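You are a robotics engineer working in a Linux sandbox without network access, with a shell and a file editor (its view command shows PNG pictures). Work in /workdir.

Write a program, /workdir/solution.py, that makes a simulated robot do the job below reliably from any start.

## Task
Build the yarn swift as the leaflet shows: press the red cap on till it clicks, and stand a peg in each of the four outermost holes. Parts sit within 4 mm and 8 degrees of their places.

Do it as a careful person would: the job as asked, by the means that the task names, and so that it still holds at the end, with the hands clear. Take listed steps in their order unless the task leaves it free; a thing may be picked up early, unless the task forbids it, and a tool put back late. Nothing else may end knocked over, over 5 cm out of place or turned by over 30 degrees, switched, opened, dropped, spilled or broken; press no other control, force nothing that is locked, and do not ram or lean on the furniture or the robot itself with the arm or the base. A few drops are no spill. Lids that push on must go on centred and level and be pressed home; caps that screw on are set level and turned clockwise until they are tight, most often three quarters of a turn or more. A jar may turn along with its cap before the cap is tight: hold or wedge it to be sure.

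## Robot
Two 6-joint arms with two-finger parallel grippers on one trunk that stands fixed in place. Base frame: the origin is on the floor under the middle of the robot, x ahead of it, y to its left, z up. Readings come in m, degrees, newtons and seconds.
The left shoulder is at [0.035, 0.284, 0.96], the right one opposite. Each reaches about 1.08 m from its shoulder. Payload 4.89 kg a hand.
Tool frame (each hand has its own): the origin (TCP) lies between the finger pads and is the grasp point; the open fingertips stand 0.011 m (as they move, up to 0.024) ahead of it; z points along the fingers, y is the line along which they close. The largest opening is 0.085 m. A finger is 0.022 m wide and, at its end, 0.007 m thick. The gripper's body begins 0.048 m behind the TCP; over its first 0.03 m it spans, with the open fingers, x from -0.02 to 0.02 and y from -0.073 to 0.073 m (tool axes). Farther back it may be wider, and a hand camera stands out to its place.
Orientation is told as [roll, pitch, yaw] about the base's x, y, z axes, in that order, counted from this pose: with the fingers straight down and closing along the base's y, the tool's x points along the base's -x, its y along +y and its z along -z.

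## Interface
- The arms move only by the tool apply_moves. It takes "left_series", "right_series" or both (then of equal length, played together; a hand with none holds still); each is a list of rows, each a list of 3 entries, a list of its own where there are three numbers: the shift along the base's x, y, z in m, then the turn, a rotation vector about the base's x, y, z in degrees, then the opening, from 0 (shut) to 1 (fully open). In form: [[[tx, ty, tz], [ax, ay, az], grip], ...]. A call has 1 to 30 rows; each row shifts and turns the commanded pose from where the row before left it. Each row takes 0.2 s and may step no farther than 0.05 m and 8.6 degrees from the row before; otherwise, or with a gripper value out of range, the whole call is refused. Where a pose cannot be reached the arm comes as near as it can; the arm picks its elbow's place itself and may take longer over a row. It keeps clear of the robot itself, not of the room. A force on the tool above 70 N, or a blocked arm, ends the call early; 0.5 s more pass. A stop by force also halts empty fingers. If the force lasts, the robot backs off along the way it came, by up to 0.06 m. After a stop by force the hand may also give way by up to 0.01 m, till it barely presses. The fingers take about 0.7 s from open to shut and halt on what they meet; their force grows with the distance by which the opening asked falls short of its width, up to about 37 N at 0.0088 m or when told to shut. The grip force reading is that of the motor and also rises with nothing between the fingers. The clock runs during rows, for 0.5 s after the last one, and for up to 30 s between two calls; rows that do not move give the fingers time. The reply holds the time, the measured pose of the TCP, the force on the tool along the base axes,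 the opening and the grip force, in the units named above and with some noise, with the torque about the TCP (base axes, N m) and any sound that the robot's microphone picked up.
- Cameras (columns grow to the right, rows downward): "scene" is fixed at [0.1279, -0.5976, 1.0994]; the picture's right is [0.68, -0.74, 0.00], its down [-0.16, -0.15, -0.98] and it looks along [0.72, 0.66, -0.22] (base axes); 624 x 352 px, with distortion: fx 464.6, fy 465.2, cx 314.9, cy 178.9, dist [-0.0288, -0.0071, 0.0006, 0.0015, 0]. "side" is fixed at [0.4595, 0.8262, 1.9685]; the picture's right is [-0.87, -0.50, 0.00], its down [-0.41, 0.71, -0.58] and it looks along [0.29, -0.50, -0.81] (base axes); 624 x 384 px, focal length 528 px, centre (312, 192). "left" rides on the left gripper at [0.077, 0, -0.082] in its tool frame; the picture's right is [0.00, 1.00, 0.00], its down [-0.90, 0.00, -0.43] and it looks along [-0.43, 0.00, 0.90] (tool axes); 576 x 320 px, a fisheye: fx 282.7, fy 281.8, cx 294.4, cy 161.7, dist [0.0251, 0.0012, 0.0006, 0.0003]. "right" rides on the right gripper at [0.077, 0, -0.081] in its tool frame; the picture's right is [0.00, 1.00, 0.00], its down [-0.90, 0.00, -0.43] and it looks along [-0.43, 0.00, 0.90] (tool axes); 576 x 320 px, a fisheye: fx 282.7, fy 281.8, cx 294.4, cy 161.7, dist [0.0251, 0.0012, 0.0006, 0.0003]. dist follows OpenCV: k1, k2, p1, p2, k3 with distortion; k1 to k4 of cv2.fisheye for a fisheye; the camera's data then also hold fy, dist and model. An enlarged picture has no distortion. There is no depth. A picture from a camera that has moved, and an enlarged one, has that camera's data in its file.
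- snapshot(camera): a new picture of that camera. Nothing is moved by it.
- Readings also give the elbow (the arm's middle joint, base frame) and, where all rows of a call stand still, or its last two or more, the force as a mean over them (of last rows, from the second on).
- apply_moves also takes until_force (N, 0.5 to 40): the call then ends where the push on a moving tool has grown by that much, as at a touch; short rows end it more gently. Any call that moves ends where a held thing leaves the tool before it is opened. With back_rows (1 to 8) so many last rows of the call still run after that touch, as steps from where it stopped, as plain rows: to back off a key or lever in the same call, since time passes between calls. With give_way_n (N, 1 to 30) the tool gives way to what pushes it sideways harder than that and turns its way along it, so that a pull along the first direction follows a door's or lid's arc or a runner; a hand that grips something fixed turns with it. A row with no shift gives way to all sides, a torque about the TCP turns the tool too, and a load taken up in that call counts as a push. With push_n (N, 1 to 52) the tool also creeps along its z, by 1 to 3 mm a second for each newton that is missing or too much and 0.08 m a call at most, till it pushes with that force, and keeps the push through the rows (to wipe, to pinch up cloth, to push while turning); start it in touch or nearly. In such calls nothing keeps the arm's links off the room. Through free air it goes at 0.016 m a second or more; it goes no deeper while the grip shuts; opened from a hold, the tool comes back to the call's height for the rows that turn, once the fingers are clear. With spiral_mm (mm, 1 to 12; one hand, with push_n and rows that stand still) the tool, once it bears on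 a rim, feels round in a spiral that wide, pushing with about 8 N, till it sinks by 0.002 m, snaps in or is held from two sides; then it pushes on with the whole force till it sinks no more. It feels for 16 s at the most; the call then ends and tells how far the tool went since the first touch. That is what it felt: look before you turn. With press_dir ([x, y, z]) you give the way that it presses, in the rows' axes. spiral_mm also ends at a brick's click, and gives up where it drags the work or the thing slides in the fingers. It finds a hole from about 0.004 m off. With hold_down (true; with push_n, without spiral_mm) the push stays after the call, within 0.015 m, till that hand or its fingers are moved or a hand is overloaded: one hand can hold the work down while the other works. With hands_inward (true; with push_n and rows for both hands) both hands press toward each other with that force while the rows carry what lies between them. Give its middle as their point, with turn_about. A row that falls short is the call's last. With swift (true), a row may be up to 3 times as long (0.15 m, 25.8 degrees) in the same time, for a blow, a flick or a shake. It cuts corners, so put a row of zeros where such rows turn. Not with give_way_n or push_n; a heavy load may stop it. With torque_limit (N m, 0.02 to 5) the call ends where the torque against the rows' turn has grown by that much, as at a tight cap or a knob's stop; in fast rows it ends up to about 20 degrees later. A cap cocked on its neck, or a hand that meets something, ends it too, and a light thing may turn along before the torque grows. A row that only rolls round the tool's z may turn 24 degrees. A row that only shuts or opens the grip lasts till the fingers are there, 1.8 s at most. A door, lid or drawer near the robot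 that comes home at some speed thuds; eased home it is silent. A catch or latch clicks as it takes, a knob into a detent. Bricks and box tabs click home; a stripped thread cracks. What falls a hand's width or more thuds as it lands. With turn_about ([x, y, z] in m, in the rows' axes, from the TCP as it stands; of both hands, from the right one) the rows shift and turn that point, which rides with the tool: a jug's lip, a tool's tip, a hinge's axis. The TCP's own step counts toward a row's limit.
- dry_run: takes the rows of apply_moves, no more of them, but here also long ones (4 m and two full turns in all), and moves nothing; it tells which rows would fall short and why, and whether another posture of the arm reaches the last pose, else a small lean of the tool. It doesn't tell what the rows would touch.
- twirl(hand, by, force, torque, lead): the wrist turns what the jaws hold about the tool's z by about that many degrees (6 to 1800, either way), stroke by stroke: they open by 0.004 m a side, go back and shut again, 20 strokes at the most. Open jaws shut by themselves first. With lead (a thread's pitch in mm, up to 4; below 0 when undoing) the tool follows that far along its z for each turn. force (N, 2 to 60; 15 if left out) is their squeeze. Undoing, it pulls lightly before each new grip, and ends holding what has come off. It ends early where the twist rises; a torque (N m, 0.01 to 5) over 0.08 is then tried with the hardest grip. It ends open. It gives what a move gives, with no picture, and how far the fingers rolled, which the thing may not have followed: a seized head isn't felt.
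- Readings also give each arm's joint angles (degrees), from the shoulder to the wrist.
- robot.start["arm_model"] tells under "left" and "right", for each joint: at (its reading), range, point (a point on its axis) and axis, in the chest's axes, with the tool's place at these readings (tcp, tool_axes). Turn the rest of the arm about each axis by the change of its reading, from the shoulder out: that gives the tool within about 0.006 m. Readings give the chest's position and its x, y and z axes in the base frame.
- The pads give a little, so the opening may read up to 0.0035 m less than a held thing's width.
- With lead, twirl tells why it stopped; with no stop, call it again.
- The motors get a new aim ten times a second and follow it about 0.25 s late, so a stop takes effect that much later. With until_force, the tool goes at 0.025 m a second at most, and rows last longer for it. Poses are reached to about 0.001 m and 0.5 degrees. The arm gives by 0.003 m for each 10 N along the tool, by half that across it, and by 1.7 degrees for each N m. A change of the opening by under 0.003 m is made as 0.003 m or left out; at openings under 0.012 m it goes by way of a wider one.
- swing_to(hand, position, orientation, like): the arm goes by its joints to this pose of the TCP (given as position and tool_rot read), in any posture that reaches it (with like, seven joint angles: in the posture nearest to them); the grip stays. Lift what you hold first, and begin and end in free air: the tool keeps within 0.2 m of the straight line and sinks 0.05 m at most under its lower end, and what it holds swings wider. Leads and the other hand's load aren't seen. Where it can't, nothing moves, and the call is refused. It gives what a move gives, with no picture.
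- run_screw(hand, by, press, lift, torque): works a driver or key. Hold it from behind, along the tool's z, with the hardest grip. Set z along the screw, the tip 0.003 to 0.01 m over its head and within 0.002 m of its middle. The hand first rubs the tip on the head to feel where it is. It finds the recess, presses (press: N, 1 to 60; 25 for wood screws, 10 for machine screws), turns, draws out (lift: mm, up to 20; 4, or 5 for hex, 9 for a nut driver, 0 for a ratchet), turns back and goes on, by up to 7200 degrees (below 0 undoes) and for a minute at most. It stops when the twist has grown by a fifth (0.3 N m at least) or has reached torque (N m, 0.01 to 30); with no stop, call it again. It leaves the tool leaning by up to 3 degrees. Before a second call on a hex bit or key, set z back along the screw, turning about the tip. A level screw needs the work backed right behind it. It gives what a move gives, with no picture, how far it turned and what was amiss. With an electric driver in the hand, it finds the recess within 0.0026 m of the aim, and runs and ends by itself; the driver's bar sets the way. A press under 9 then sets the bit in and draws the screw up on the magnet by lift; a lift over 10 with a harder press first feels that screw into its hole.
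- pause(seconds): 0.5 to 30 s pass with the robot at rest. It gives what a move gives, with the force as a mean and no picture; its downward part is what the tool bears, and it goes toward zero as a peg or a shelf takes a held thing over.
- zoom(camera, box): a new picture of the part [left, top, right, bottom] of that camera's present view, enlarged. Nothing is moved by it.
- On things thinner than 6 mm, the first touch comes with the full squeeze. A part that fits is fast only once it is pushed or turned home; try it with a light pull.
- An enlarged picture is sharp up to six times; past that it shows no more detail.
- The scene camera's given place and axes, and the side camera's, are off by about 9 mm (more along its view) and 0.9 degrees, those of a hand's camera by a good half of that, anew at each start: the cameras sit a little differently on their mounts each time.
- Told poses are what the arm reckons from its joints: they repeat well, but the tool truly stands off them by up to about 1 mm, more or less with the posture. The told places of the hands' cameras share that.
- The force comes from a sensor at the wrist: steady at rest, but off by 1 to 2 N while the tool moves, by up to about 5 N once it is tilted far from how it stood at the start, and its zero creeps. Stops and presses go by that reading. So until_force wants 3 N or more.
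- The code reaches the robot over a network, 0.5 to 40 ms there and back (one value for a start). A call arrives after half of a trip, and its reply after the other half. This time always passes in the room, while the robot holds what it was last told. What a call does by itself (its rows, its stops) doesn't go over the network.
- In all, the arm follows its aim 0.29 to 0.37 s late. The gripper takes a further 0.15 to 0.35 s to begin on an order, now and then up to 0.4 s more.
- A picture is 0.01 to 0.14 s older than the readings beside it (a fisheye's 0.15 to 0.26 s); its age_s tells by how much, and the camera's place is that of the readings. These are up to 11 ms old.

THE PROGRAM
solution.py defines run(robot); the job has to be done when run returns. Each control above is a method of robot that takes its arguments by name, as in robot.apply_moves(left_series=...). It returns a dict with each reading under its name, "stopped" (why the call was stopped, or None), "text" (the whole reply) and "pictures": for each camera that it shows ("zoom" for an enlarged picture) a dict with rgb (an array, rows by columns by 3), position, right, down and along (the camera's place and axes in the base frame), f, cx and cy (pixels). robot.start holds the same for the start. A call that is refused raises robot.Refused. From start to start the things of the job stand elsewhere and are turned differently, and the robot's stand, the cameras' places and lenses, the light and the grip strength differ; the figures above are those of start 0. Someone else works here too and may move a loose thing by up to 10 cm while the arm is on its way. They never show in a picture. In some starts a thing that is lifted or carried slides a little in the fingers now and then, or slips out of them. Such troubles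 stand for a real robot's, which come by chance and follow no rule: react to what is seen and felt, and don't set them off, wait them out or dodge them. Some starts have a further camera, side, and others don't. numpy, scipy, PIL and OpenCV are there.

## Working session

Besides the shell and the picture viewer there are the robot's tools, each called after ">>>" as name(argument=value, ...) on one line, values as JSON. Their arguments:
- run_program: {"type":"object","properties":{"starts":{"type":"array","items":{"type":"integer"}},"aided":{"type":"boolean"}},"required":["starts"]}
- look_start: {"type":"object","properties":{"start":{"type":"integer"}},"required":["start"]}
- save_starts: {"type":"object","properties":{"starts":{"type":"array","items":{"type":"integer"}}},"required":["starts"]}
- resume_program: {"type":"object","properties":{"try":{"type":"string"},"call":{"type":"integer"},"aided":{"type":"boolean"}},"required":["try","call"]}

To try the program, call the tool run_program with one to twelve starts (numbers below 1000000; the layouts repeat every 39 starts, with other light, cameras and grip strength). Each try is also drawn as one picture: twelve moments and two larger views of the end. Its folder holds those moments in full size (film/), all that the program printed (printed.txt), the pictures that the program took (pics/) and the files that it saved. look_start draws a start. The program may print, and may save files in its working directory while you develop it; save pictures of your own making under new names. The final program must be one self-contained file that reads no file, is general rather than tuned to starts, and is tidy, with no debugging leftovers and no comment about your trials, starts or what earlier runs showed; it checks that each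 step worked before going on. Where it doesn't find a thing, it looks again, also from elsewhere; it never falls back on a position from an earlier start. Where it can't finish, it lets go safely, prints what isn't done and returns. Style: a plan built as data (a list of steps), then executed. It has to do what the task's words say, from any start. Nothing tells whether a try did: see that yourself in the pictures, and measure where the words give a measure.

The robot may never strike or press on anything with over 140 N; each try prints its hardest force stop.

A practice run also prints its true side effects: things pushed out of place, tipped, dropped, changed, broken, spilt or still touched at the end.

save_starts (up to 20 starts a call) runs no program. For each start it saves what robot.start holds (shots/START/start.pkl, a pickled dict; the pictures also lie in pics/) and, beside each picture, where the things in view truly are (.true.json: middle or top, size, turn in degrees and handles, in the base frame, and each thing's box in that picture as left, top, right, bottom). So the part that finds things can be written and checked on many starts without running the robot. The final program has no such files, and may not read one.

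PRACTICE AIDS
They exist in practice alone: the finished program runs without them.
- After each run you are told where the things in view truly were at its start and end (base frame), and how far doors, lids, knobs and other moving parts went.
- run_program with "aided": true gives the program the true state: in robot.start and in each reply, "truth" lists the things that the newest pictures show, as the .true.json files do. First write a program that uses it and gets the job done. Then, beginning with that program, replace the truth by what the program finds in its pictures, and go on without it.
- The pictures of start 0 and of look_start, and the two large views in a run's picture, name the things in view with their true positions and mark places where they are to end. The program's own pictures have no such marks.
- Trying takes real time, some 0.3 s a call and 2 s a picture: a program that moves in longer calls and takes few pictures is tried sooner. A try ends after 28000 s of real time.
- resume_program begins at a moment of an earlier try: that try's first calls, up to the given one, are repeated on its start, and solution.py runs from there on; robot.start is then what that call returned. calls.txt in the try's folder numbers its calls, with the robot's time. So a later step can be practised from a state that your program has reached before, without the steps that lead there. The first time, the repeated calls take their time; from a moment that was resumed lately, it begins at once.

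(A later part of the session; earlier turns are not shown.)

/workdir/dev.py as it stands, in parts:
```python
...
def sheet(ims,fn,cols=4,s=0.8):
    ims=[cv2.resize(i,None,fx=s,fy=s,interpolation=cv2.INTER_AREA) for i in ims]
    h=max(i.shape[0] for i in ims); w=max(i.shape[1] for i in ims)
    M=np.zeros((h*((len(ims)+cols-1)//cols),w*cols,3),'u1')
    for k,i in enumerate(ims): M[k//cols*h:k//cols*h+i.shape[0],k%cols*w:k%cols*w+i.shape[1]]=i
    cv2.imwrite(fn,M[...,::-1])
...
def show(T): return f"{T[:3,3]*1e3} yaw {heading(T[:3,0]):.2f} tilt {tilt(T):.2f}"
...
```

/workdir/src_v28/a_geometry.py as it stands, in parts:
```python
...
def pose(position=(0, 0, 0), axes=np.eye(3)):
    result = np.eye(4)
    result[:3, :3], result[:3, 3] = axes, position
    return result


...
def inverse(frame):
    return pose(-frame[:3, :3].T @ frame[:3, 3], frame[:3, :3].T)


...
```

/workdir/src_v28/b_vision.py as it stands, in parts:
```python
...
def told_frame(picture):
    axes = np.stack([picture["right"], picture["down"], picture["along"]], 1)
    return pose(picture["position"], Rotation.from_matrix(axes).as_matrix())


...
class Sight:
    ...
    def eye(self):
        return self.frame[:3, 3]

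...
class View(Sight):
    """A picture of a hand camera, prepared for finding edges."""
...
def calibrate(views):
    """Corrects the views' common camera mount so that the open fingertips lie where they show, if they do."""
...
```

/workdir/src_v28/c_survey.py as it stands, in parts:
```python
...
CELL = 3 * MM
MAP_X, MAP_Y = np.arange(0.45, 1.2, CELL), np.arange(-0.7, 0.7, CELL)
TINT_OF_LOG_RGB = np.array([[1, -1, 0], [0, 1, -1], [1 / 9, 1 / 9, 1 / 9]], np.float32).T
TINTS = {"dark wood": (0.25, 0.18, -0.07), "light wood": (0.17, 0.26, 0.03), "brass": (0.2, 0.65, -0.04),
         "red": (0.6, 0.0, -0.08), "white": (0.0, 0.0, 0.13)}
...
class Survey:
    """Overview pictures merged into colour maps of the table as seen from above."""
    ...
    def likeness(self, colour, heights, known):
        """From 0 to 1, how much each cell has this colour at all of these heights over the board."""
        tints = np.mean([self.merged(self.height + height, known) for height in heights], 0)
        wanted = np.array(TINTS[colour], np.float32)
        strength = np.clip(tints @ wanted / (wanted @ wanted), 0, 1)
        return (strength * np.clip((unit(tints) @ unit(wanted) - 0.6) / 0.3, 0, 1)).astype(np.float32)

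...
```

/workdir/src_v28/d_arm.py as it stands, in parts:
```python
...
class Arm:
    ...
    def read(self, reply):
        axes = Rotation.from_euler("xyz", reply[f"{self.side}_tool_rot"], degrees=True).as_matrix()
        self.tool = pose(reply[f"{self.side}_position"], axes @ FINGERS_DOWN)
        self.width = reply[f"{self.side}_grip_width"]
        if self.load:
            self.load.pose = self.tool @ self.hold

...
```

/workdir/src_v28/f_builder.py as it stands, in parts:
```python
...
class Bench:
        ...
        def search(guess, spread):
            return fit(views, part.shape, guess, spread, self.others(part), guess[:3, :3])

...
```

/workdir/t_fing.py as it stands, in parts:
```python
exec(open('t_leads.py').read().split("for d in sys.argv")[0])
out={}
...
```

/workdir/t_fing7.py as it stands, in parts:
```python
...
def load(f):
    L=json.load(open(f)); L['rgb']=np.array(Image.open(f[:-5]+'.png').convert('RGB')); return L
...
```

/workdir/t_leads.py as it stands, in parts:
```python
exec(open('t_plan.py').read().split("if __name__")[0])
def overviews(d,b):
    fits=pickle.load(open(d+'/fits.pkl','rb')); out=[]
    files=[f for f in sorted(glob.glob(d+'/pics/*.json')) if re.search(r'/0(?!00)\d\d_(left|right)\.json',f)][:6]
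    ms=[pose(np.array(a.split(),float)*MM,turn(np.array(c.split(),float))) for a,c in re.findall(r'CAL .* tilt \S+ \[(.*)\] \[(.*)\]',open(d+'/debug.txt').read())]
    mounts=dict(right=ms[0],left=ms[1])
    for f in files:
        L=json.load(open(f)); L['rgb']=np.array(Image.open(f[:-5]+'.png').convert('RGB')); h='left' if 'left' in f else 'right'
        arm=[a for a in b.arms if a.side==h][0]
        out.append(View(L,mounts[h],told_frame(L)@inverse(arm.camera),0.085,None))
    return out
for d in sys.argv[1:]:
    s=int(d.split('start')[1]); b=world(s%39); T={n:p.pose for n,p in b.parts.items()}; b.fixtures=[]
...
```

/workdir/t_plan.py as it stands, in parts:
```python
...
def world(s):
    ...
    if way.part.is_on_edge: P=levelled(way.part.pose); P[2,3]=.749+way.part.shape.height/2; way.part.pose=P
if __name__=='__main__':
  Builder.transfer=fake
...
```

```bash
cd /workdir && cat src/b_vision.py; ls runs/031_start31 runs/031_start31/pics | head -60; ls runs | tail -30
```

```text
# ---------------------------------------------------------------- pictures and edge fitting

VIEW_SPREAD = (0.8, 0.8, 0.8, 0.25, 0.25, 0.25)     # by how much views from different postures may disagree


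def sample(image, pixels):
    """Bilinear samples of an image at pixels of shape (rows, columns, 2)."""
    pixels = pixels.astype(np.float32)
    return cv2.remap(image, pixels[..., 0], pixels[..., 1], cv2.INTER_LINEAR)


def told_frame(picture):
    axes = np.stack([picture["right"], picture["down"], picture["along"]], 1)
    return pose(picture["position"], Rotation.from_matrix(axes).as_matrix())


def to_pixels(lens, points):
    """Pixels of points that are given in the camera's axes."""
    x, y, z = np.moveaxis(points, -1, 0)
    if lens.get("model") == "fisheye":
        radius = np.maximum(np.hypot(x, y), 1e-9)
        angle = np.arctan2(radius, z)
        scale = angle * np.polyval([*lens["dist"][::-1], 1], np.minimum(angle, 1.6) ** 2) / radius
    else:
        scale = 1 / np.maximum(z, 1e-3)
    return np.stack([lens["f"] * x * scale + lens["cx"], lens.get("fy", lens["f"]) * y * scale + lens["cy"]], -1) - 0.5


class Sight:
    """What a hand camera can see; `mount` is where that camera truly sits against its told place."""

    def __init__(self, lens, told, mount, tool, width, load):
        self.lens, self.told, self.mount, self.tool, self.load = lens, told, mount, tool, load
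        self.size = np.array(lens["rgb"].shape[1::-1])
        balls = gripper_balls(width)
        balls = balls[balls[:, 2] > -0.08]
        self.fingers, self.finger_radii = carry(tool, balls[:, :3]), balls[:, 3] + 2 * MM

    @property
    def frame(self):
        return self.told @ self.mount

    @property
    def eye(self):
        return self.frame[:3, 3]

    def pixels(self, points):
        return to_pixels(self.lens, carry(inverse(self.frame), points))

    def pixels_per_mm(self, point):
        return self.lens["f"] * MM / np.linalg.norm(point - self.eye)

    def frames(self, pixels, margin=3):
        return np.all((pixels > margin) & (pixels < self.size - 1 - margin), -1)

    def shows(self, points, thing, others):
        """Which of a thing's points are in the picture and hidden neither by the fingers, their load, nor a thing."""
        ranges = np.linalg.norm(points - self.eye, axis=1)
        rays = (points - self.eye) / ranges[:, None]
        fingers = self.fingers - self.eye
        along = rays @ fingers.T
        grazed = (fingers ** 2).sum(1) - along ** 2 < self.finger_radii ** 2
        covered = np.any(grazed & (along < ranges[:, None] + 2 * MM), 1) & (thing.shape is not PADS)
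        shown = self.frames(self.pixels(points)) & ~covered
        steps = np.minimum(np.r_[1, 2, 3.5, 5:80:3, 80:330:7] * MM, ranges[shown, None])
        path = points[shown, None] - steps[..., None] * rays[shown, None]
        clear = np.ones(len(path), bool)
        load = [self.load] if self.load and self.load.shape is not thing.shape else []
        for body in (thing, *others, *load):
            if len(path) and body.distance(path[::5, ::4]).min() < 0.025:
                clear &= body.distance(path).min(1) > -0.3 * MM
        shown[shown] = clear
        return shown

    def facing(self, thing):
        """The thing's edge samples that face the camera, and which of them belong to an outline."""
        rows = thing.shape.edges
        sight = carry(inverse(thing.pose), self.eye) - rows[:, 0]
        first, second = (np.sum(rows[:, column] * unit(sight), 1) for column in (2, 3))
        fold = np.sum(rows[:, 2] * rows[:, 3], 1)
        outline = (first * second < 0) | ((fold > 0.9999) & (first > 0.15))
        wanted = outline | ((fold < 0.8) & (first > 0) & (second > 0))
        return rows[wanted], outline[wanted]

    def edges(self, thing, others):
        """Of the edge samples that face the camera, those that nothing hides."""
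        rows, outline = self.facing(thing)
        shown = self.shows(carry(thing.pose, rows[:, 0]), thing, others)
        return rows[shown], outline[shown]

    def trace(self, frame, rows):
        """Pixels of edge samples and the edges' normals there."""
        pixels = self.pixels(carry(frame, rows[:, 0]))
        along = unit(self.pixels(carry(frame, rows[:, 0] + 0.1 * MM * rows[:, 1])) - pixels)
        return pixels, along[:, ::-1] * [1, -1]


class View(Sight):
    """A picture of a hand camera, prepared for finding edges."""

    def __init__(self, picture, *hand):
        super().__init__(picture, told_frame(picture), *hand)
        self.rgb = cv2.GaussianBlur(picture["rgb"].astype(np.float32), (0, 0), 1.0)
        self.slopes = [cv2.Sobel(self.rgb, -1, *order, scale=1 / 8) for order in ((1, 0), (0, 1))]
        self.steepness = np.sqrt(sum((slope ** 2).sum(2) for slope in self.slopes))
        self.faint = max(1.0, 2.5 * np.median(self.steepness))

    def nearest_edges(self, pixels, normals, reach):
        """For each sample the offset to the likeliest edge along its normal, and how clear that edge is."""
        offsets = np.arange(-reach - 1, reach + 1.1, 0.5)
        probes = pixels[:, None] + offsets[:, None] * normals[:, None]
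        across, down = (sample(slope, probes) for slope in self.slopes)
        nx, ny = normals[:, None, :1], normals[:, None, 1:]
        rise = np.linalg.norm(across * nx + down * ny, axis=2)
        skew = np.linalg.norm(across * ny - down * nx, axis=2)
        left, middle, right = rise[:, :-4], rise[:, 2:-2], rise[:, 4:]
        peak = (middle >= rise[:, 1:-3]) & (middle > rise[:, 3:-1]) & (middle > self.faint)
        peak &= middle > 1.5 * skew[:, 2:-2]
        clarity = peak * middle / (middle + 2 * self.faint)
        best = np.argmax(clarity * np.exp(-(offsets[2:-2] / reach) ** 2), 1)
        left, middle, right, clarity = (a[np.arange(len(best)), best] for a in (left, middle, right, clarity))
        fraction = np.clip((right - left) / np.maximum(2 * (2 * middle - left - right), 1e-6), -0.5, 0.5)
        return offsets[2:-2][best] + fraction, clarity

    def edge_directions(self, blur):
        """A blurred map of the doubled angle of the picture's edges."""
        across, down = self.slopes
        doubled = np.dstack([(across ** 2 - down ** 2).sum(2), 2 * (across * down).sum(2)])
        return cv2.GaussianBlur(doubled / (self.steepness ** 2 + (2 * self.faint) ** 2)[..., None], (0, 0), blur)


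@dataclass
class Fit:
    pose: np.ndarray
    support: float
    matches: list = field(default_factory=list)


def sweep(views, thing, others, spread, axes):
    """The pose within the spread whose edges lie best on the pictures' edges, by a narrowing random search."""
    traced, rng = [], np.random.default_rng(0)
    for view in views:
        rows, outline = view.edges(thing, others)
        keep = rng.permutation(len(rows))[:160]
        if len(keep):
            nx, ny = view.trace(thing.pose, rows[keep])[1].T
            doubled = np.stack([nx * nx - ny * ny, 2 * nx * ny], 1) * (0.5 + 0.5 * outline[keep, None])
            traced.append((view, rows[keep, 0] @ thing.pose[:3, :3].T, doubled))
    if not traced:
        return thing.pose
    changes = rng.normal(size=(1500, 6)) * spread
    changes[0] = 0
    for share in (0.3, 0.18, 0.1, 0.05):
        turns = Rotation.from_rotvec(changes[:, 3:] @ axes.T, degrees=True).as_matrix()
        origins = thing.pose[:3, 3] + changes[:, :3] @ axes.T * MM
        scores = 0
        for view, points, doubled in traced:
            blur = np.clip(share * spread[:3].max() * view.pixels_per_mm(thing.pose[:3, 3]) * 0.6, 1.5, 12)
            pixels = view.pixels(points @ turns.transpose(0, 2, 1) + origins[:, None])
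            scores = scores + np.sum(sample(view.edge_directions(blur), pixels) * doubled, (1, 2))
        best = changes[np.argsort(-scores)[:30]]
        changes = np.r_[best, best[rng.integers(30, size=700)] + rng.normal(size=(700, 6)) * spread * share]
    return nudged(thing.pose, best[0], axes)


def match_edges(views, thing, others, reach):
    """Pairs the thing's edge samples with picture edges within reach (mm); also the share that lies on one."""
    matches, found, expected = [], 0.0, 0.0
    for view in views:
        rows, outline = view.edges(thing, others)
        if len(rows):
            pixels, normals = view.trace(thing.pose, rows)
            scale = view.pixels_per_mm(thing.pose[:3, 3])
            offsets, clarity = view.nearest_edges(pixels, normals, max(2, round(reach * scale)))
            on_edge = (clarity > 0) & (np.abs(offsets) < 0.8 + 0.15 * scale)
            found += np.sum(on_edge * (0.3 + 0.7 * outline))
            expected += np.sum(0.3 + 0.7 * outline)
            matches.append((view, rows[:, 0], pixels + offsets[:, None] * normals, normals, clarity))
    return matches, found / max(expected, 40)


def misfit(matches, frame):
    return np.concatenate([np.sum((view.pixels(carry(frame, points)) - pixels) * normals, 1)
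                           for view, points, pixels, normals, _ in matches])


def settle(errors_of, matches, start, spread, slack):
    """Robust least squares for a change that is expected within the spread; slack is in pixels."""
    change = np.array(start, float)
    clarity = np.concatenate([match[4] for match in matches])
    for _ in range(4):
        errors = errors_of(change)
        slopes = np.stack([(errors_of(change + 0.01 * step) - errors) / 0.01 for step in np.eye(len(change))], 1)
        weights = clarity / (1 + (errors / slack) ** 2) ** 2 / slack ** 2 * min(1, 60 * len(matches) / len(errors))
        change -= np.linalg.solve(slopes.T @ (slopes * weights[:, None]) + np.diag(spread ** -2.0),
                                  slopes.T @ (weights * errors) + change / spread ** 2)
    return change


def polish(views, thing, others, spread, axes, expected):
    """Moves the thing onto the pictures' edges, holding it to the expected pose as the spread says."""
    change = change_between(expected, thing.pose, axes)
    scale = max(view.pixels_per_mm(expected[:3, 3]) for view in views)
    for reach in (1.6, 1.0, 0.6, 0.4):
        matches, _ = match_edges(views, thing, others, reach)
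        if not matches:
            return Fit(expected, 0.0)
        change = settle(lambda c: misfit(matches, nudged(expected, c, axes)), matches, change, spread,
                        max(0.8, 0.4 * reach * scale))
        thing.pose = nudged(expected, change, axes)
    matches, support = match_edges(views, thing, others, 0.4)
    return Fit(thing.pose, support, matches)


def fit(views, shape, guess, spread, others=(), axes=np.eye(3)):
    """The best fitting pose of a shape near the guess; spread is in mm and degrees along the axes."""
    spread = np.array(spread, float)
    starts = (guess, sweep(views, Thing(shape, guess), others, spread, axes))
    best = max((polish(views, Thing(shape, start), others, spread, axes, guess) for start in starts),
               key=lambda candidate: candidate.support)
    if len(views) == 1 or best.support < 0.25:
        return best
    singles = [fit([view], shape, best.pose, np.maximum(VIEW_SPREAD, spread / 5), others, axes) for view in views]
    singles = [single for single in singles if single.matches]
    matches = [single.matches[0] for single in singles]
    change = settle(lambda c: misfit(matches, nudged(guess, c, axes)), matches, change_between(guess, best.pose, axes),
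                    spread, 3 * views[0].pixels_per_mm(guess[:3, 3]))
    support = np.average([single.support for single in singles], weights=[len(match[1]) for match in matches])
    return Fit(nudged(guess, change, axes), support, matches)


def calibrate(views):
    """Corrects the views' common camera mount so that the open fingertips lie where they show, if they do."""
    mount = views[0].mount
    fits = [fit([view], PADS, view.tool, (7, 7, 7, 0.4, 0.4, 0.4)) for view in views]
    matches = [match for found in fits if found.support > 0.7 for match in found.matches]
    if not matches:
        return False

    def errors_of(change):
        mount[:] = nudged(np.eye(4), change)
        return np.concatenate([misfit([match], match[0].tool) for match in matches])

    change = np.zeros(6)
    for slack in (30, 3, 0.3):
        change = settle(errors_of, matches, change, np.array([8, 8, 8, 1, 1, 1]), slack)
    mount[:] = nudged(np.eye(4), change)
    return True
runs/031_start31:
calls.txt
debug.txt
film
film.png
fits.pkl
pics
printed.txt
solution.py

runs/031_start31/pics:
000_left.json
000_left.png
000_right.json
000_right.png
000_scene.json
000_scene.png
000_side.json
000_side.png
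003_left.json
003_left.png
006_left.json
006_left.png
008_left.json
008_left.png
012_right.json
012_right.png
015_right.json
015_right.png
017_right.json
017_right.png
021_zoom.json
021_zoom.png
024_zoom.json
024_zoom.png
027_zoom.json
027_zoom.png
029_zoom.json
029_zoom.png
032_zoom.json
032_zoom.png
034_zoom.json
034_zoom.png
037_zoom.json
037_zoom.png
039_zoom.json
039_zoom.png
043_zoom.json
043_zoom.png
046_zoom.json
046_zoom.png
048_zoom.json
048_zoom.png
051_zoom.json
051_zoom.png
053_zoom.json
053_zoom.png
056_zoom.json
056_zoom.png
058_zoom.json
028_start170
028_start171
028_start172
028_start173
028_start174
028_start175
028_start195
028_start196
028_start197
028_start198
029_start20
029_start21
029_start22
029_start23
029_start24
029_start25
029_start26
029_start27
029_start28
029_start29
030_start30
030_start31
030_start32
030_start33
030_start34
030_start35
030_start36
030_start37
030_start38
031_start31
```

```bash
cd /workdir && cat > t_m31.py <<'EOF'
exec(open('t_plan.py').read().split("if __name__")[0])
src=open('t_leads.py').read(); exec(src[src.index('def overviews'):src.index('for d in sys')])
d='runs/031_start31'; b=world(31); T={n:p.pose for n,p in b.parts.items()}; b.fixtures=[]
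for n,P in T.items(): print(n,show(P))
V=overviews(d,b); b.maps=Survey(V,.749)
pegs=sorted(b.pegs,key=lambda p:np.linalg.norm(p.pose[:2,3]-(.875,-.23))); miss=pegs[0]
rows=[]
def crop(m):
    i0,i1=np.searchsorted(MAP_X,(.70,1.05)); j0,j1=np.searchsorted(MAP_Y,(-.42,-.08))
    m=(np.clip(m,0,1)*255).astype('u1'); im=np.dstack([m]*3)
    im=cv2.resize(im[i0:i1,j0:j1],None,fx=4,fy=4,interpolation=cv2.INTER_NEAREST)
    for n,P in T.items():
        cv2.circle(im,(int((P[1,3]-MAP_Y[j0])/CELL*4+2),int((P[0,3]-MAP_X[i0])/CELL*4+2)),4,(255,0,0) if n==miss.name else (0,255,0),-1)
    return im[::-1,::-1]
ims=[]
for kn in ([p for p in b.parts.values() if p is not miss and p.name not in('hub','collar','cap')],[p for p in b.parts.values() if p is not miss]):
    ims.append(crop(b.maps.likeness('dark wood',np.arange(.5,2,.4)*.052,kn)))
ims+= [V[i].lens['rgb'] for i in range(6)]
sheet(ims,'tmp/m31.png',cols=3,s=1)
EOF
python3 t_m31.py; head -30 t_plan.py
```

```text
exec(open('dev.py').read()); from truth import *
def world(s):
    class R: start=pickle.load(open(f'shots/{s}/start.pkl','rb'))
    b=Builder(R); T,sp=truth_of(s); b.height=.749
    b.board.pose=level((sp[0]+.005,sp[1],.7445)); b.foot.pose=level((*sp,.763),-45); k=0
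    for t in T:
        n={'cross foot':'cross foot','swift hub':'hub','brass collar':'collar','spindle cap':'cap'}.get(t['name'])
        P=level(t['centre'],t['yaw'] if n=='cross foot' else 0)
        if t['name']=='swift arm': n='lower arm' if t['tilt']<90 else 'upper arm'
        elif t['name']=='yarn peg': k+=1; n=f'peg {k}'
        elif n and t['tilt']>60: P=level(t['centre'],t['yaw'])@pose(0,LYING[0])
        elif n and t['tilt']>5: P=P@pose(0,turn([0,-t['tilt'],0]))
        if n: b.parts[n].pose=P
    b.find_all(); return b
def desc(T):
    z=T[:3,2]; l=np.degrees(np.arccos(-z[2])); return f"y{heading(np.cross(T[:3,1],UP)):.0f} l{l*(1 if T[2,0]<0 else -1):.0f}"
def fake(self,way):
    way.arm.load,way.arm.hold=way.part,inverse(way.grasp); way.twist=self.best_twist(way.arm,way.seat); way.arm.load=None
    a,b=way.part.pose@way.grasp,way.seat.pose@way.twist@way.grasp
    near=min((Thing(way.part.shape,way.seat.pose).distance(o.outline()).min(),o.name) for o in self.loose(way.part)) if self.loose(way.part) else (1,)
    if near[0]<0.02: print('      NEAR',near)
    print(f"   {way.part.name:10s} {way.arm.side[0]} cost {way.cost:.1f} pick {desc(a)} place {desc(b)} at {way.seat.pose[:2,3]} tcp {way.grasp[:3,3]*1e3} {'REST' if way.seat.support is self.board else ''} {time.time()-self.t:.1f}s"); self.t=time.time()
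    way.part.pose=way.seat.pose@way.twist; way.part.seat=None if way.seat.support is self.board else way.seat
    if way.part.is_on_edge: P=levelled(way.part.pose); P[2,3]=.749+way.part.shape.height/2; way.part.pose=P
if __name__=='__main__':
  Builder.transfer=fake
  for s in map(int,sys.argv[1:]):
    b=world(s); print(s,b.foot.pose[:2,3]); b.t=time.time()
    for st in PLAN[3:-2]:
        try:Traceback (most recent call last):
  File "/workdir/t_m31.py", line 3, in <module>
    d='runs/031_start31'; b=world(31); T={n:p.pose for n,p in b.parts.items()}; b.fixtures=[]
                            ~~~~~^^^^
  File "<string>", line 3, in world
  File "<string>", line 3, in R
FileNotFoundError: [Errno 2] No such file or directory: 'shots/31/start.pkl'
```

View /workdir/tmp/m31.png

```text
The path /workdir/tmp/m31.png does not exist. Please provide a valid path.
```

>>> save_starts(starts=[20,21,22,23,24,25,26,27,28,29,30,31,32,33,34,35,36,37,38])

```text
shots/20: start.pkl, pics/000_scene.true.json, pics/000_right.true.json, pics/000_left.true.json, pics/000_side.true.json
shots/21: start.pkl, pics/000_scene.true.json, pics/000_right.true.json, pics/000_left.true.json, pics/000_side.true.json
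shots/22: start.pkl, pics/000_scene.true.json, pics/000_right.true.json, pics/000_left.true.json, pics/000_side.true.json
shots/23: start.pkl, pics/000_scene.true.json, pics/000_right.true.json, pics/000_left.true.json, pics/000_side.true.json
shots/24: start.pkl, pics/000_scene.true.json, pics/000_right.true.json, pics/000_left.true.json, pics/000_side.true.json
shots/25: start.pkl, pics/000_scene.true.json, pics/000_right.true.json, pics/000_left.true.json, pics/000_side.true.json
shots/26: start.pkl, pics/000_scene.true.json, pics/000_right.true.json, pics/000_left.true.json, pics/000_side.true.json
shots/27: start.pkl, pics/000_scene.true.json, pics/000_right.true.json, pics/000_left.true.json, pics/000_side.true.json
shots/28: start.pkl, pics/000_scene.true.json, pics/000_right.true.json, pics/000_left.true.json, pics/000_side.true.json
shots/29: start.pkl, pics/000_scene.true.json, pics/000_right.true.json, pics/000_left.true.json, pics/000_side.true.json
shots/30: start.pkl, pics/000_scene.true.json, pics/000_right.true.json, pics/000_left.true.json, pics/000_side.true.json
shots/31: start.pkl, pics/000_scene.true.json, pics/000_right.true.json, pics/000_left.true.json, pics/000_side.true.json
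shots/32: start.pkl, pics/000_scene.true.json, pics/000_right.true.json, pics/000_left.true.json, pics/000_side.true.json
shots/33: start.pkl, pics/000_scene.true.json, pics/000_right.true.json, pics/000_left.true.json, pics/000_side.true.json
shots/34: start.pkl, pics/000_scene.true.json, pics/000_right.true.json, pics/000_left.true.json, pics/000_side.true.json
shots/35: start.pkl, pics/000_scene.true.json, pics/000_right.true.json, pics/000_left.true.json, pics/000_side.true.json
shots/36: start.pkl, pics/000_scene.true.json, pics/000_right.true.json, pics/000_left.true.json, pics/000_side.true.json
shots/37: start.pkl, pics/000_scene.true.json, pics/000_right.true.json, pics/000_left.true.json, pics/000_side.true.json
shots/38: start.pkl, pics/000_scene.true.json, pics/000_right.true.json, pics/000_left.true.json, pics/000_side.true.json
```

```bash
cd /workdir && python3 t_m31.py
```

```text
spindle foot [885.  95. 763.] yaw -45.00 tilt 0.00
cross foot [875. 335. 763.] yaw 0.00 tilt 0.00
lower arm [900. 413. 768.] yaw 0.00 tilt 0.00
upper arm [900. 477. 768.] yaw 0.00 tilt 0.00
peg 1 [ 875. -130.  803.] yaw 0.00 tilt 0.00
peg 2 [ 875. -180.  803.] yaw 0.00 tilt 0.00
peg 3 [ 875. -230.  803.] yaw 0.00 tilt 0.00
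peg 4 [ 875. -280.  803.] yaw 0.00 tilt 0.00
hub [981. -52. 764.] yaw 0.00 tilt 0.00
collar [ 960. -234.  757.] yaw 0.00 tilt 0.00
cap [ 728. -111.  760.] yaw 0.00 tilt 0.00Traceback (most recent call last):
  File "/workdir/t_m31.py", line 5, in <module>
    V=overviews(d,b); b.maps=Survey(V,.749)
  File "<string>", line 5, in overviews
IndexError: list index out of range
```

View /workdir/tmp/m31.png

```text
The path /workdir/tmp/m31.png does not exist. Please provide a valid path.
```

```bash
cd /workdir && grep -n CAL runs/031_start31/debug.txt; head -20 runs/031_start31/debug.txt; for d in runs/028_start170 runs/030_start31; do ls $d/pics | grep -v zoom | head -24 | tr '\n' ' '; echo; ls $d; done
```

```text
2:[   8.8 #7] CAL True [-3.95  3.86  4.03] [ 0.06 -0.13  0.12]
3:[  19.6 #14] CAL True [ 1.75 -0.11 -4.41] [-0.23 -0.17 -0.23]
[   0.0 #0] SURVEY 
[   8.8 #7] CAL True [-3.95  3.86  4.03] [ 0.06 -0.13  0.12]
[  19.6 #14] CAL True [ 1.75 -0.11 -4.41] [-0.23 -0.17 -0.23]
[  19.6 #14] FIND spindle foot
[  19.6 #14] FOLLOW_UP spindle foot [882.  95. 764.] yaw -46.0 tilt 0.0
[  31.3 #19]    fit0 SPINDLE_FOOT [17, 19] sup 0.88 [885.16  95.3  762.67] yaw -44.8 tilt 0.1 d [ 1.98  2.48 -1.33] [ 0.13 -0.04  1.2 ] | spindle foot err [ 0.16  0.3  -0.33] yaw -45.0 tilt 0 1.0s
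[  31.3 #19] FIND cross foot
[  31.3 #19] FOLLOW_UP cross foot [876.   335.   762.67] yaw -2.0 tilt 0.0
[  40.5 #23]    fit1 CROSS_FOOT [21, 23] sup 0.88 [875.08 335.34 762.19] yaw 0.3 tilt 0.1 d [-0.94  0.31 -0.48] [ 0.12 -0.02  2.31] | cross foot err [ 0.08  0.34 -0.81] yaw 0.0 tilt 0 0.9s
[  40.5 #23] FIND lower arm
[  40.5 #23] FOLLOW_UP lower arm [906.   482.   757.67] yaw 2.0 tilt 0.0
[  48.0 #27]    fit2 LOWER_ARM [25, 27] sup 0.82 [900.53 477.66 766.77] yaw 0.3 tilt 0.2 d [-5.62 -4.15  9.1 ] [ 0.15 -0.04 -1.67] | swift arm err [ 0.53  0.66 -1.23] yaw 0.0 tilt 180 0.8s
[  48.0 #27]    fit3 UPPER_ARM [25, 27] sup 0.95 [900.58 477.66 766.81] yaw 0.3 tilt 0.2 d [-5.57 -4.15  9.14] [ 0.17 -0.04 -1.67] | swift arm err [ 0.58  0.66 -1.19] yaw 0.0 tilt 180 0.8s
[  48.0 #27] FOLLOW_UP lower arm [903.   416.   757.67] yaw 2.0 tilt 0.0
[  55.4 #31]    fit4 LOWER_ARM [29, 31] sup 0.96 [900.41 413.45 766.9 ] yaw 0.3 tilt 0.1 d [-2.68 -2.46  9.23] [ 0.14 -0.03 -1.67] | swift arm err [ 0.41  0.45 -1.1 ] yaw 0.0 tilt 0 0.8s
[  55.4 #31] FIND peg 1
[  55.4 #31] FOLLOW_UP peg 1 [ 879.   -280.    800.67] yaw 0.0 tilt 0.0
[  66.5 #36]    fit5 PEG [34, 36] sup 0.86 [ 874.5  -279.72  803.14] yaw 0.0 tilt 0.0 d [-4.5   0.28  2.47] [-0.03 -0.01  0.  ] | yarn peg err [-0.5   0.28  0.14] yaw -90.0 tilt 0 0.9s
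[  66.5 #36] FIND peg 2
[  66.5 #36] FOLLOW_UP peg 2 [ 879.   -127.    800.67] yaw 0.0 tilt 0.0
000_left.json 000_left.png 000_right.json 000_right.png 000_scene.json 000_scene.png 000_side.json 000_side.png 003_left.json 003_left.png 006_left.json 006_left.png 008_left.json 008_left.png 012_right.json 012_right.png 015_right.json 015_right.png 017_right.json 017_right.png 
calls.txt
debug.txt
film
film.png
fits.pkl
pics
printed.txt
solution.py
000_left.json 000_left.png 000_right.json 000_right.png 000_scene.json 000_scene.png 000_side.json 000_side.png 003_left.json 003_left.png 006_left.json 006_left.png 008_left.json 008_left.png 012_right.json 012_right.png 015_right.json 015_right.png 017_right.json 017_right.png 079_right.json 079_right.png 081_right.json 081_right.png 
calls.txt
film
film.png
pics
printed.txt
solution.py
```

```bash
cd /workdir && cat > ovlib.py <<'EOF'
exec(open('t_plan.py').read().split("if __name__")[0])
def overviews(d,b):
    """The six first survey pictures of a run as calibrated views (mounts re-fitted on the fingertips)."""
    files=[f for f in sorted(glob.glob(d+'/pics/*.json')) if re.search(r'/0(?!00)\d\d_(left|right)\.json',f)][:6]
    out=[]
    for h in ('left','right'):
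        arm=[a for a in b.arms if a.side==h][0]; mount=np.eye(4); vs=[]
        for f in files:
            if h not in os.path.basename(f): continue
            L=json.load(open(f)); L['rgb']=np.array(Image.open(f[:-5]+'.png').convert('RGB'))
            vs.append(View(L,mount,told_frame(L)@inverse(arm.camera),0.085,None))
        calibrate(vs); out+=vs
    return out
EOF
sed -i '1,2d' t_m31.py; sed -i "1i exec(open('ovlib.py').read())" t_m31.py; python3 t_m31.py | tail -1
```

```text
cap [ 728. -111.  760.] yaw 0.00 tilt 0.00
```

View /workdir/tmp/m31.png

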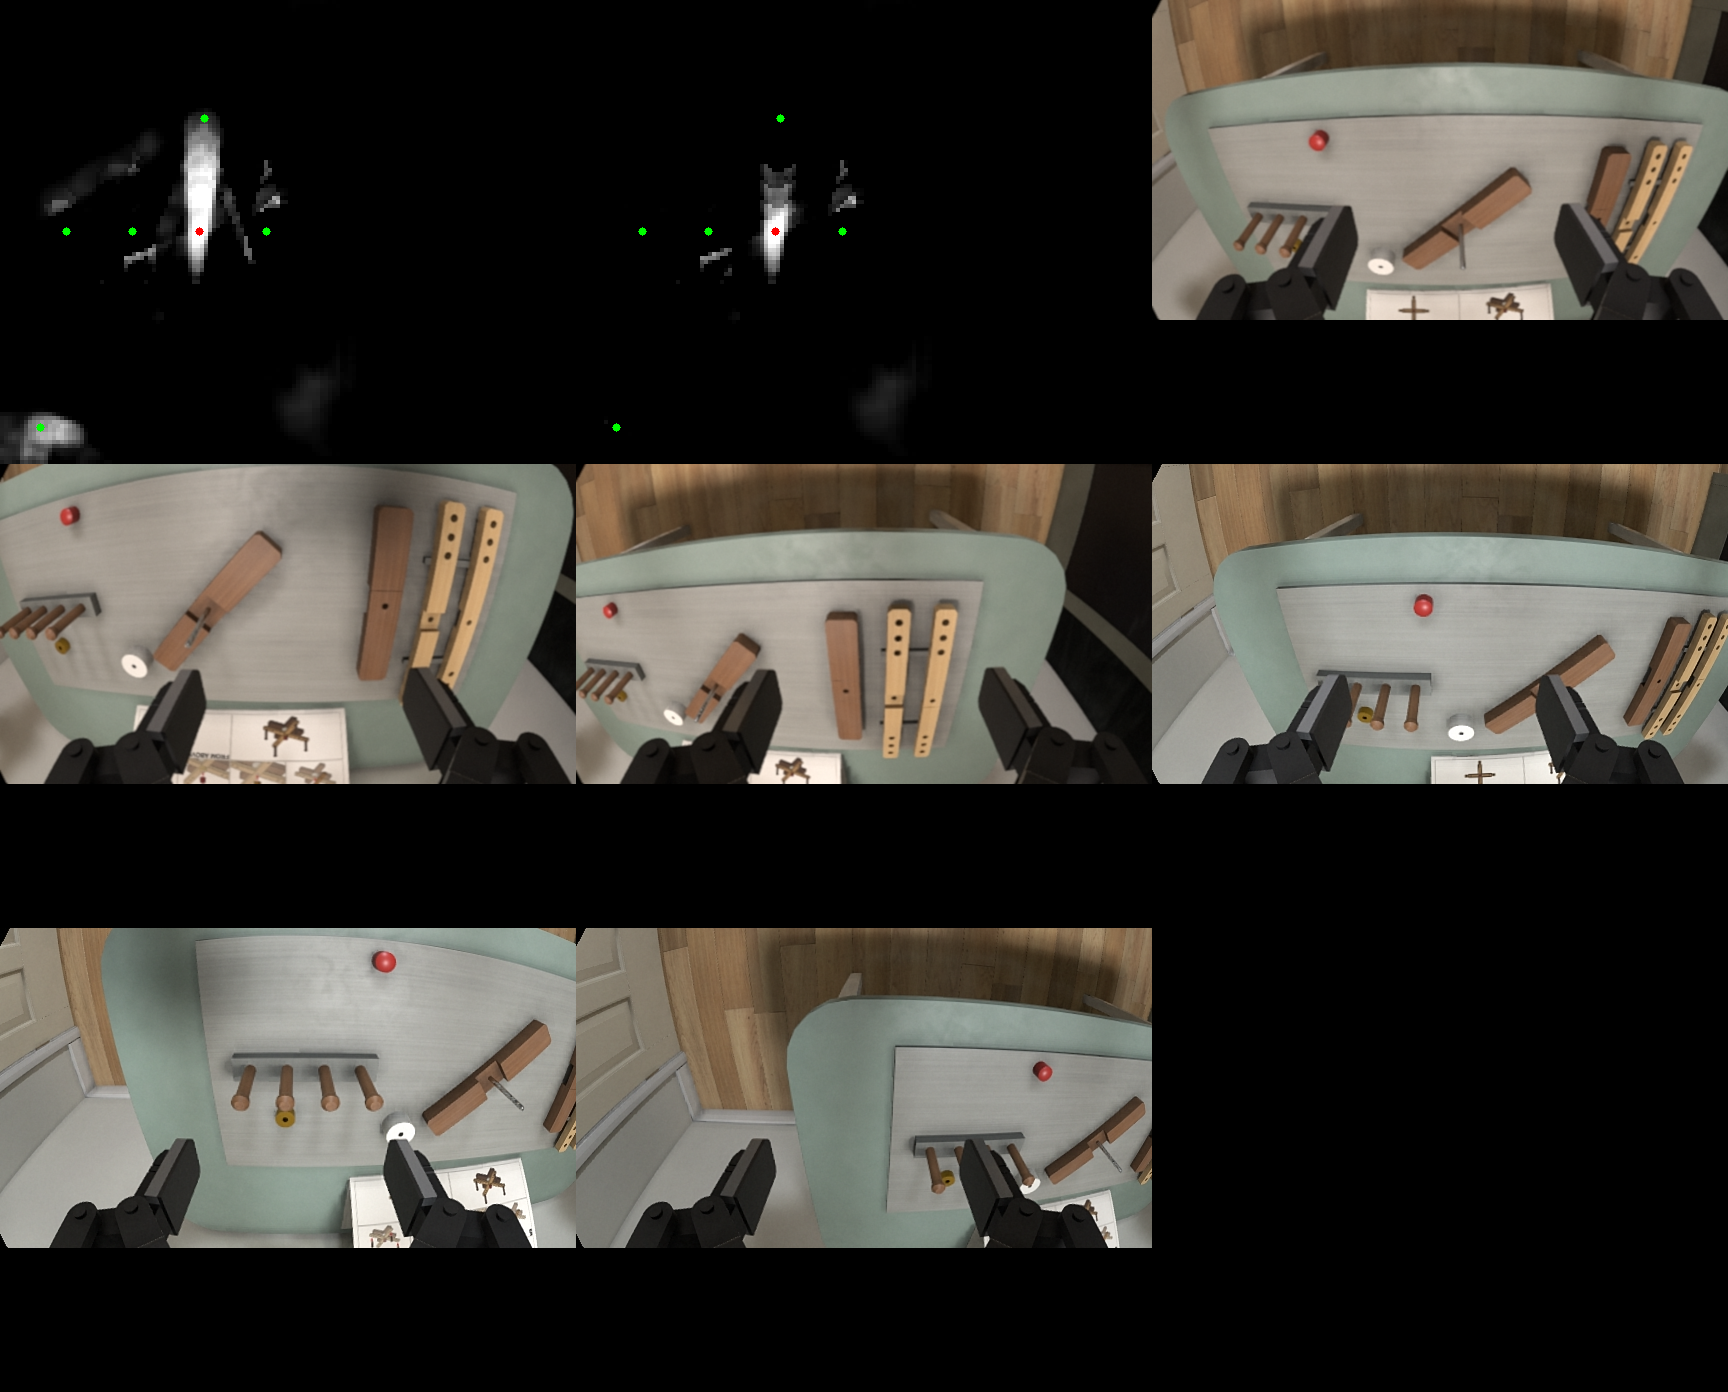

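```bash
cd /workdir && grep -n "FOLLOW_UP peg 4" -A3 runs/031_start31/debug.txt | cut -c1-190 | head -30; cat src/d_arm.py | sed -n 1,175p
```

```text
26:[  80.7 #44] FOLLOW_UP peg 4 [ 921.   -232.    759.17] yaw -2.0 tilt 90.0
27-[  89.2 #48]    fit8 PEG [46, 48] sup 0.12 [ 927.26 -242.75  760.81] yaw -179.6 tilt 101.4 d [ -1.64 -10.53   6.63] [-4.77 11.4  -0.  ] | brass collar err [-32.74  -8.75   3.81] yaw -56.0
28-[  89.2 #48]    fit9 PEG [46, 48] sup 0.11 [ 939.54 -240.87  761.38] yaw -179.6 tilt 64.9 d [ -2.21   8.22 -18.83] [ -4.63 -25.16   0.  ] | brass collar err [-20.46  -6.87   4.38] yaw -56
29-[  89.2 #48]    fit10 PEG [46, 48] sup 0.14 [ 926.09 -241.02  768.52] yaw -178.3 tilt 103.4 d [-0.04  1.79 -1.11] [-10.86   2.31   0.  ] | brass collar err [-33.91  -7.02  11.52] yaw -56.
30:[  89.2 #48] FOLLOW_UP peg 4 [ 915.   -232.    800.67] yaw 0.0 tilt 0.0
31-[  95.0 #52]    fit11 PEG [50, 52] sup 0.32 [ 884.84 -225.6   801.13] yaw -0.1 tilt 4.9 d [-30.16   6.4    0.46] [ 1.71 -4.62  0.  ] | yarn peg err [ 9.84  4.4  -1.87] yaw -90.0 tilt 0 0.
32:[  95.0 #52] FOLLOW_UP peg 4 [ 726.   -118.    800.67] yaw 0.0 tilt 0.0
33-[ 101.3 #56]    fit12 PEG [54, 56] sup 0.15 [ 706.61 -124.54  791.69] yaw -2.2 tilt 22.4 d [-19.39  -6.54  -8.98] [ 15.69 -15.97  -0.  ] | spindle cap err [-21.39 -13.54  31.69] yaw 162.0
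34-[ 101.3 #56]    fit13 PEG [54, 56] sup 0.22 [ 697.05 -134.33  791.53] yaw -6.6 tilt 37.8 d [-10.6  -10.81  -0.84] [ 11.2  -10.57  -0.  ] | spindle cap err [-30.95 -23.33  31.53] yaw 162.0
35:[ 101.3 #56] FOLLOW_UP peg 4 [723.   -79.   759.17] yaw -86.0 tilt 90.0
36-[ 108.5 #60]    fit14 PEG [58, 60] sup 0.25 [707.15 -77.17 744.04] yaw 91.8 tilt 92.6 d [ 15.13 -15.68  -2.93] [ 4.5   2.56 -0.  ] | spindle cap err [-20.85  33.83 -15.96] yaw 162.0 tilt 
37-[ 108.5 #60]    fit15 PEG [58, 60] sup 0.28 [708.33 -70.46 750.78] yaw 91.9 tilt 90.0 d [ 8.39 14.04  9.55] [ 4.08 -0.02 -0.  ] | spindle cap err [-19.67  40.54  -9.22] yaw 162.0 tilt 0 0
38-[ 108.5 #60]    fit16 PEG [58, 60] sup 0.17 [703.02 -64.07 758.97] yaw 92.0 tilt 83.2 d [0.19 5.32 6.38] [-4.18 -6.75  0.  ] | spindle cap err [-24.98  46.93  -1.03] yaw 162.0 tilt 0 0.4s
--
40:[ 129.6 #73] FOLLOW_UP peg 4 [ 921.   -232.    759.17] yaw -2.0 tilt 90.0
41-[ 140.9 #78]    fit17 PEG [76, 78] sup 0.18 [ 929.68 -228.1   763.84] yaw 174.1 tilt 102.1 d [-4.67  4.2   8.54] [ 7.71 12.13  0.  ] | brass collar err [-30.32   5.9    6.84] yaw -56.0 ti
42-[ 140.9 #78]    fit18 PEG [76, 78] sup 0.11 [ 941.77 -227.02  752.26] yaw -8.5 tilt 101.4 d [  6.91  -5.7  -20.59] [12.91 11.46 -0.  ] | brass collar err [-18.23   6.98  -4.74] yaw -56.0 
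43-[ 140.9 #78]    fit19 PEG [76, 78] sup 0.27 [ 912.2  -230.94  795.03] yaw -1.6 tilt 15.1 d [-7.    0.75 -6.25] [-5.13 -7.77  0.  ] | yarn peg err [37.2  -0.94 -7.97] yaw -90.0 tilt 0 0.7s
--
75:[ 140.9 #78] FOLLOW_UP peg 4 [ 912.   -232.    800.67] yaw 0.0 tilt 0.0
76-[ 161.0 #82]    fit51 PEG [80, 82] sup 0.20 [ 897.37 -218.67  793.64] yaw -0.0 tilt 0.2 d [-14.63  13.33  -7.03] [ 0.15 -0.17 -0.  ] | yarn peg err [22.37 11.33 -9.36] yaw -90.0 tilt 0 0.
77-[ 161.0 #82]    fit52 PEG [80, 82] sup 0.26 [ 896.54 -221.41  789.81] yaw -0.0 tilt 23.8 d [-11.19  10.59 -13.57] [-8.    0.51  0.  ] | yarn peg err [ 21.54   8.59 -13.19] yaw -90.0 tilt 
78-[ 161.0 #82]    fit53 PEG [80, 82] sup 0.27 [ 895.27 -221.95  790.3 ] yaw 44.7 tilt 19.4 d [-1.42 18.94 -9.09] [ 7.53 -4.04 -0.  ] | yarn peg err [ 20.27   8.05 -12.7 ] yaw -90.0 tilt 0 1
--
110:[ 161.0 #82] FOLLOW_UP peg 4 [ 726.   -121.    800.67] yaw 0.0 tilt 0.0
111-[ 187.0 #86]    fit85 PEG [84, 86] sup 0.16 [ 716.43 -114.69  784.35] yaw -1.0 tilt 15.4 d [ -9.57   6.31 -16.32] [ 10.44 -11.27  -0.  ] | spindle cap err [-11.57  -3.69  24.35] yaw 162.
112-[ 187.0 #86]    fit86 PEG [84, 86] sup 0.15 [ 729.3  -116.77  779.46] yaw -0.3 tilt 6.4 d [ 10.08   4.23 -16.14] [  2.38 -16.04   0.  ] | spindle cap err [ 1.3  -5.77 19.46] yaw 162.0 ti
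113-[ 187.0 #86]    fit87 PEG [84, 86] sup 0.14 [ 721.98 -109.15  787.79] yaw 45.0 tilt 14.0 d [ 9.03 11.22 -7.57] [-0.59 -8.05  0.  ] | spindle cap err [-6.02  1.85 27.79] yaw 162.0 tilt 0 
--
144:[ 187.0 #86] FOLLOW_UP peg 4 [723.   -79.   759.17] yaw -86.0 tilt 90.0


# ---------------------------------------------------------------- the arms

FULL_OPENING = 0.085


class Setback(Exception):
    """A step did not go as planned."""


class OutOfSight(Setback):
    """The hand cannot get to a place from which to look."""


def straight(start, goal, step):
    """Poses along the straight way to the goal, at most a step and 7 degrees apart."""
    count = int(np.ceil(max(apart(start, goal) / step, np.linalg.norm(turn_between(start, goal)) / 7, 1)))
    return [between(start, goal, share) for share in np.arange(1, count + 1) / count]


class Arm:
    """One arm with its gripper and camera. `load` is the part it holds, `hold` that part's pose in the tool."""

    def __init__(self, robot, side, sounds):
        self.robot, self.side, self.sounds = robot, side, sounds
        model = robot.start["arm_model"][side]
        base, shoulder, _, elbow, wrist, bend, _ = np.array(model["point"])
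        _, across, _, _, _, link, along = np.array(model["axis"])
        self.base = pose(base + robot.start["chest position"])
        self.mirror = np.diag([1, -np.sign(base[1]), 1, 1])
        self.upper = np.linalg.norm(np.cross(elbow - shoulder, across))
        self.fore = np.linalg.norm(np.cross(wrist - elbow, across))
        self.offset = abs((bend - base) @ across)
        self.link, self.hand = np.abs(np.array([link, along]) @ (model["tcp"] - bend))
        self.home = self.on_own_side((0.5, 0.5, 1.08), 0)
        self.load, self.hold, self.grip = None, None, 1.0
        self.read(robot.start)
        self.aim = self.tool
        self.lens, self.mount = robot.start["pictures"][side], np.eye(4)
        self.camera = inverse(self.tool) @ told_frame(self.lens)

    def on_own_side(self, position, lean):
        return pose(np.array(position) * [1, np.sign(self.base[1, 3]), 1], tool_axes(0, lean))

    def joints(self, tools):
        """Swing, shoulder, elbow, wrist link, bend and roll angles (radians); out of reach the elbow stays bent."""
        local = self.mirror @ inverse(self.base) @ tools @ self.mirror
        thumb, along = local[..., :3, 0], local[..., :3, 2]
        x, y, _ = np.moveaxis(wrist := local[..., :3, 3] - self.hand * along, -1, 0)
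        swing = np.arctan2(y, x) - np.arcsin(np.minimum(self.offset / np.hypot(x, y), 1))
        ahead = np.stack([np.cos(swing), np.sin(swing), 0 * swing], -1)
        side = np.cross(UP, ahead)
        link = unit(np.cross(along, side))
        out, high = dot(wrist - self.link * link, ahead), dot(wrist - self.link * link, UP)
        stretch = (out ** 2 + high ** 2 - self.upper ** 2 - self.fore ** 2) / (2 * self.upper * self.fore)
        elbow = np.arccos(np.clip(stretch, -1, 0.99))
        shoulder = np.arctan2(out, high) - np.arctan2(self.fore * np.sin(elbow), self.upper + self.fore * np.cos(elbow))
        return np.stack([swing, shoulder, elbow, np.arctan2(dot(link, ahead), link[..., 2]),
                         np.arccos(np.clip(dot(along, side), -1, 1)),
                         np.arctan2(-dot(thumb, np.cross(along, link)), -dot(thumb, link))], -1)

    def chain(self, joints):
        """The tool poses at these angles, and the three points of the wrist."""
        swing, shoulder, elbow, pitch, bend, roll = np.moveaxis(joints, -1, 0)[..., None]
        ahead = np.concatenate([np.cos(swing), np.sin(swing), 0 * swing], -1)
        side = np.cross(UP, ahead)
        upper, fore, link = (np.sin(slope) * ahead + np.cos(slope) * UP
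                             for slope in (shoulder, shoulder + elbow, pitch))
        along = np.cos(bend) * side + np.sin(bend) * np.cross(side, link)
        thumb = -np.cos(roll) * link - np.sin(roll) * np.cross(along, link)
        points = np.cumsum([self.upper * upper + self.fore * fore, self.offset * side, self.link * link,
                            self.hand * along], 0)
        tools = np.tile(np.eye(4), (*joints.shape[:-1], 1, 1))
        tools[..., :3, :] = np.stack([thumb, np.cross(along, thumb), along, points[3]], -1)
        wrist = carry(self.base @ self.mirror, np.moveaxis(points[:3], 0, -2))
        return self.base @ self.mirror @ tools @ self.mirror, wrist

    def strain(self, tools):
        """Zero for tool poses that the arm takes with ease, infinite for those it cannot take."""
        _, _, elbow, pitch, bend, roll = np.moveaxis(np.degrees(self.joints(tools)), -1, 0)
        margin = np.min([elbow - 12, 60 - np.abs(bend - 90), 168 - np.abs(roll), 65 - np.abs(pitch - 85)], 0)
        return np.where(margin > 0, (np.maximum(25 - margin, 0) / 12) ** 2, np.inf)

    def gaps(self, tools, things, width=None):
        """The room between each thing and the hand at each tool pose: as it is now, or empty at the given width."""
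        balls = gripper_balls(round(width or self.width, 3))
        if self.load and not width:
            points = carry(self.hold, self.load.shape.edges[::5, 0])
            balls = np.r_[balls, np.c_[points, np.zeros(len(points))]]
        centres = balls[:, :3] @ tools[:, :3, :3].transpose(0, 2, 1) + tools[:, None, :3, 3]
        centres = np.concatenate([centres, self.chain(self.joints(tools))[1]], 1)
        radii = np.r_[balls[:, 3], [0.06] * 3]
        return np.stack([(thing.distance(centres) - radii).min(1) for thing in things], 1)

    def route(self, goal, height, direct):
        """Tool poses up to the height, across and down to the goal, by the joints or with the TCP going straight."""
        corners = np.array([self.aim, *(raised(end, max(0, height - end[2, 3])) for end in (self.aim, goal)), goal])
        legs = []
        for ends in zip(corners, corners[1:]):
            start, end = self.joints(np.array(ends))
            legs.append(self.chain(np.linspace(start, end, 2 + int(np.abs(end - start).sum() / 0.03)))[0])
            if direct:
                legs[-1][:, :3, 3] = np.linspace(ends[0][:3, 3], ends[1][:3, 3], len(legs[-1]))
        return np.concatenate(legs)

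    def listen(self, reply):
        self.sounds += re.findall(r"heard: (.*)", reply["text"])
        return reply

    def read(self, reply):
        axes = Rotation.from_euler("xyz", reply[f"{self.side}_tool_rot"], degrees=True).as_matrix()
        self.tool = pose(reply[f"{self.side}_position"], axes @ FINGERS_DOWN)
        self.width = reply[f"{self.side}_grip_width"]
        if self.load:
            self.load.pose = self.tool @ self.hold

    def follow(self, tools, **options):
        """Moves through the tool poses; tells whether a touch ended the move. `aim` is the pose last commanded."""
        for first in range(0, len(tools), 30):
            steps = list(zip([self.aim, *tools[first:]], tools[first:first + 30]))
            rows = [[(after - before)[:3, 3].tolist(), turn_between(before, after).tolist(), self.grip]
                    for before, after in steps]
            reply = self.listen(self.robot.apply_moves(**{f"{self.side}_series": rows}, **options))
            self.read(reply)
            self.aim = steps[-1][1]
            if reply["stopped"]:
                passed = (between(*step, share) for step in steps for share in np.linspace(0, 1, 9))
                self.aim = min(passed, key=lambda tool: apart(tool, self.tool))
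            adrift = "push_n" in options or apart(self.aim, self.tool) > 3 * MM
            self.aim = between(self.aim, self.tool, 1 if adrift else 0 if options else 0.25)
            if self.load and self.width < self.load.span - 6 * MM:
                raise Setback(f"the {self.load.name} left the fingers")
            if reply["stopped"]:
                if "as much as was asked" not in reply["stopped"] and "push_n" not in options:
                    raise Setback(reply["stopped"])
                return True
        return False

    def move(self, goal, step=0.03, **options):
        return self.follow(straight(self.aim, goal, step), **options)

    def rise(self, height):
        """Goes straight up, gently at first."""
        start = raised(self.aim, min(height, 0.02))
        self.follow([*straight(self.aim, start, 0.007), *straight(start, raised(self.aim, height), 0.02)])

    def open_to(self, width):
        grip = float(np.clip(width / FULL_OPENING, 0, 1))
        if grip != self.grip:
            self.grip = grip
            self.follow([self.aim])

    def state(self, tool):
        """What a camera's view depends on: its mount, the tool's pose, the opening and the load."""
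        return self.mount, tool, round(self.width, 3), self.load and Thing(self.load.shape, tool @ self.hold)

    def sight(self, tool):
        return Sight(self.lens, tool @ self.camera, *self.state(tool))

    def overview(self):
        reply = self.listen(self.robot.snapshot(camera=self.side))
        return View(reply["pictures"][self.side], *self.state(self.tool))

    def close_up(self, points, margin):
        """An enlarged picture of these points with a margin round them."""
        sight = self.sight(self.tool)
        pixels = sight.pixels(points)
        low, high = np.clip([pixels.min(0), pixels.max(0)], 0, sight.size)
        half = np.max(high - low) / 2 + margin / MM * sight.pixels_per_mm(points.mean(0))
        half = np.minimum(max(half, 48), sight.size / 2)
        centre = np.clip((low + high) / 2, half, sight.size - half)
        box = np.r_[centre - half, centre + half].astype(int).tolist()
        reply = self.listen(self.robot.zoom(camera=self.side, box=box))
        return View(reply["pictures"]["zoom"], *self.state(self.tool))
```

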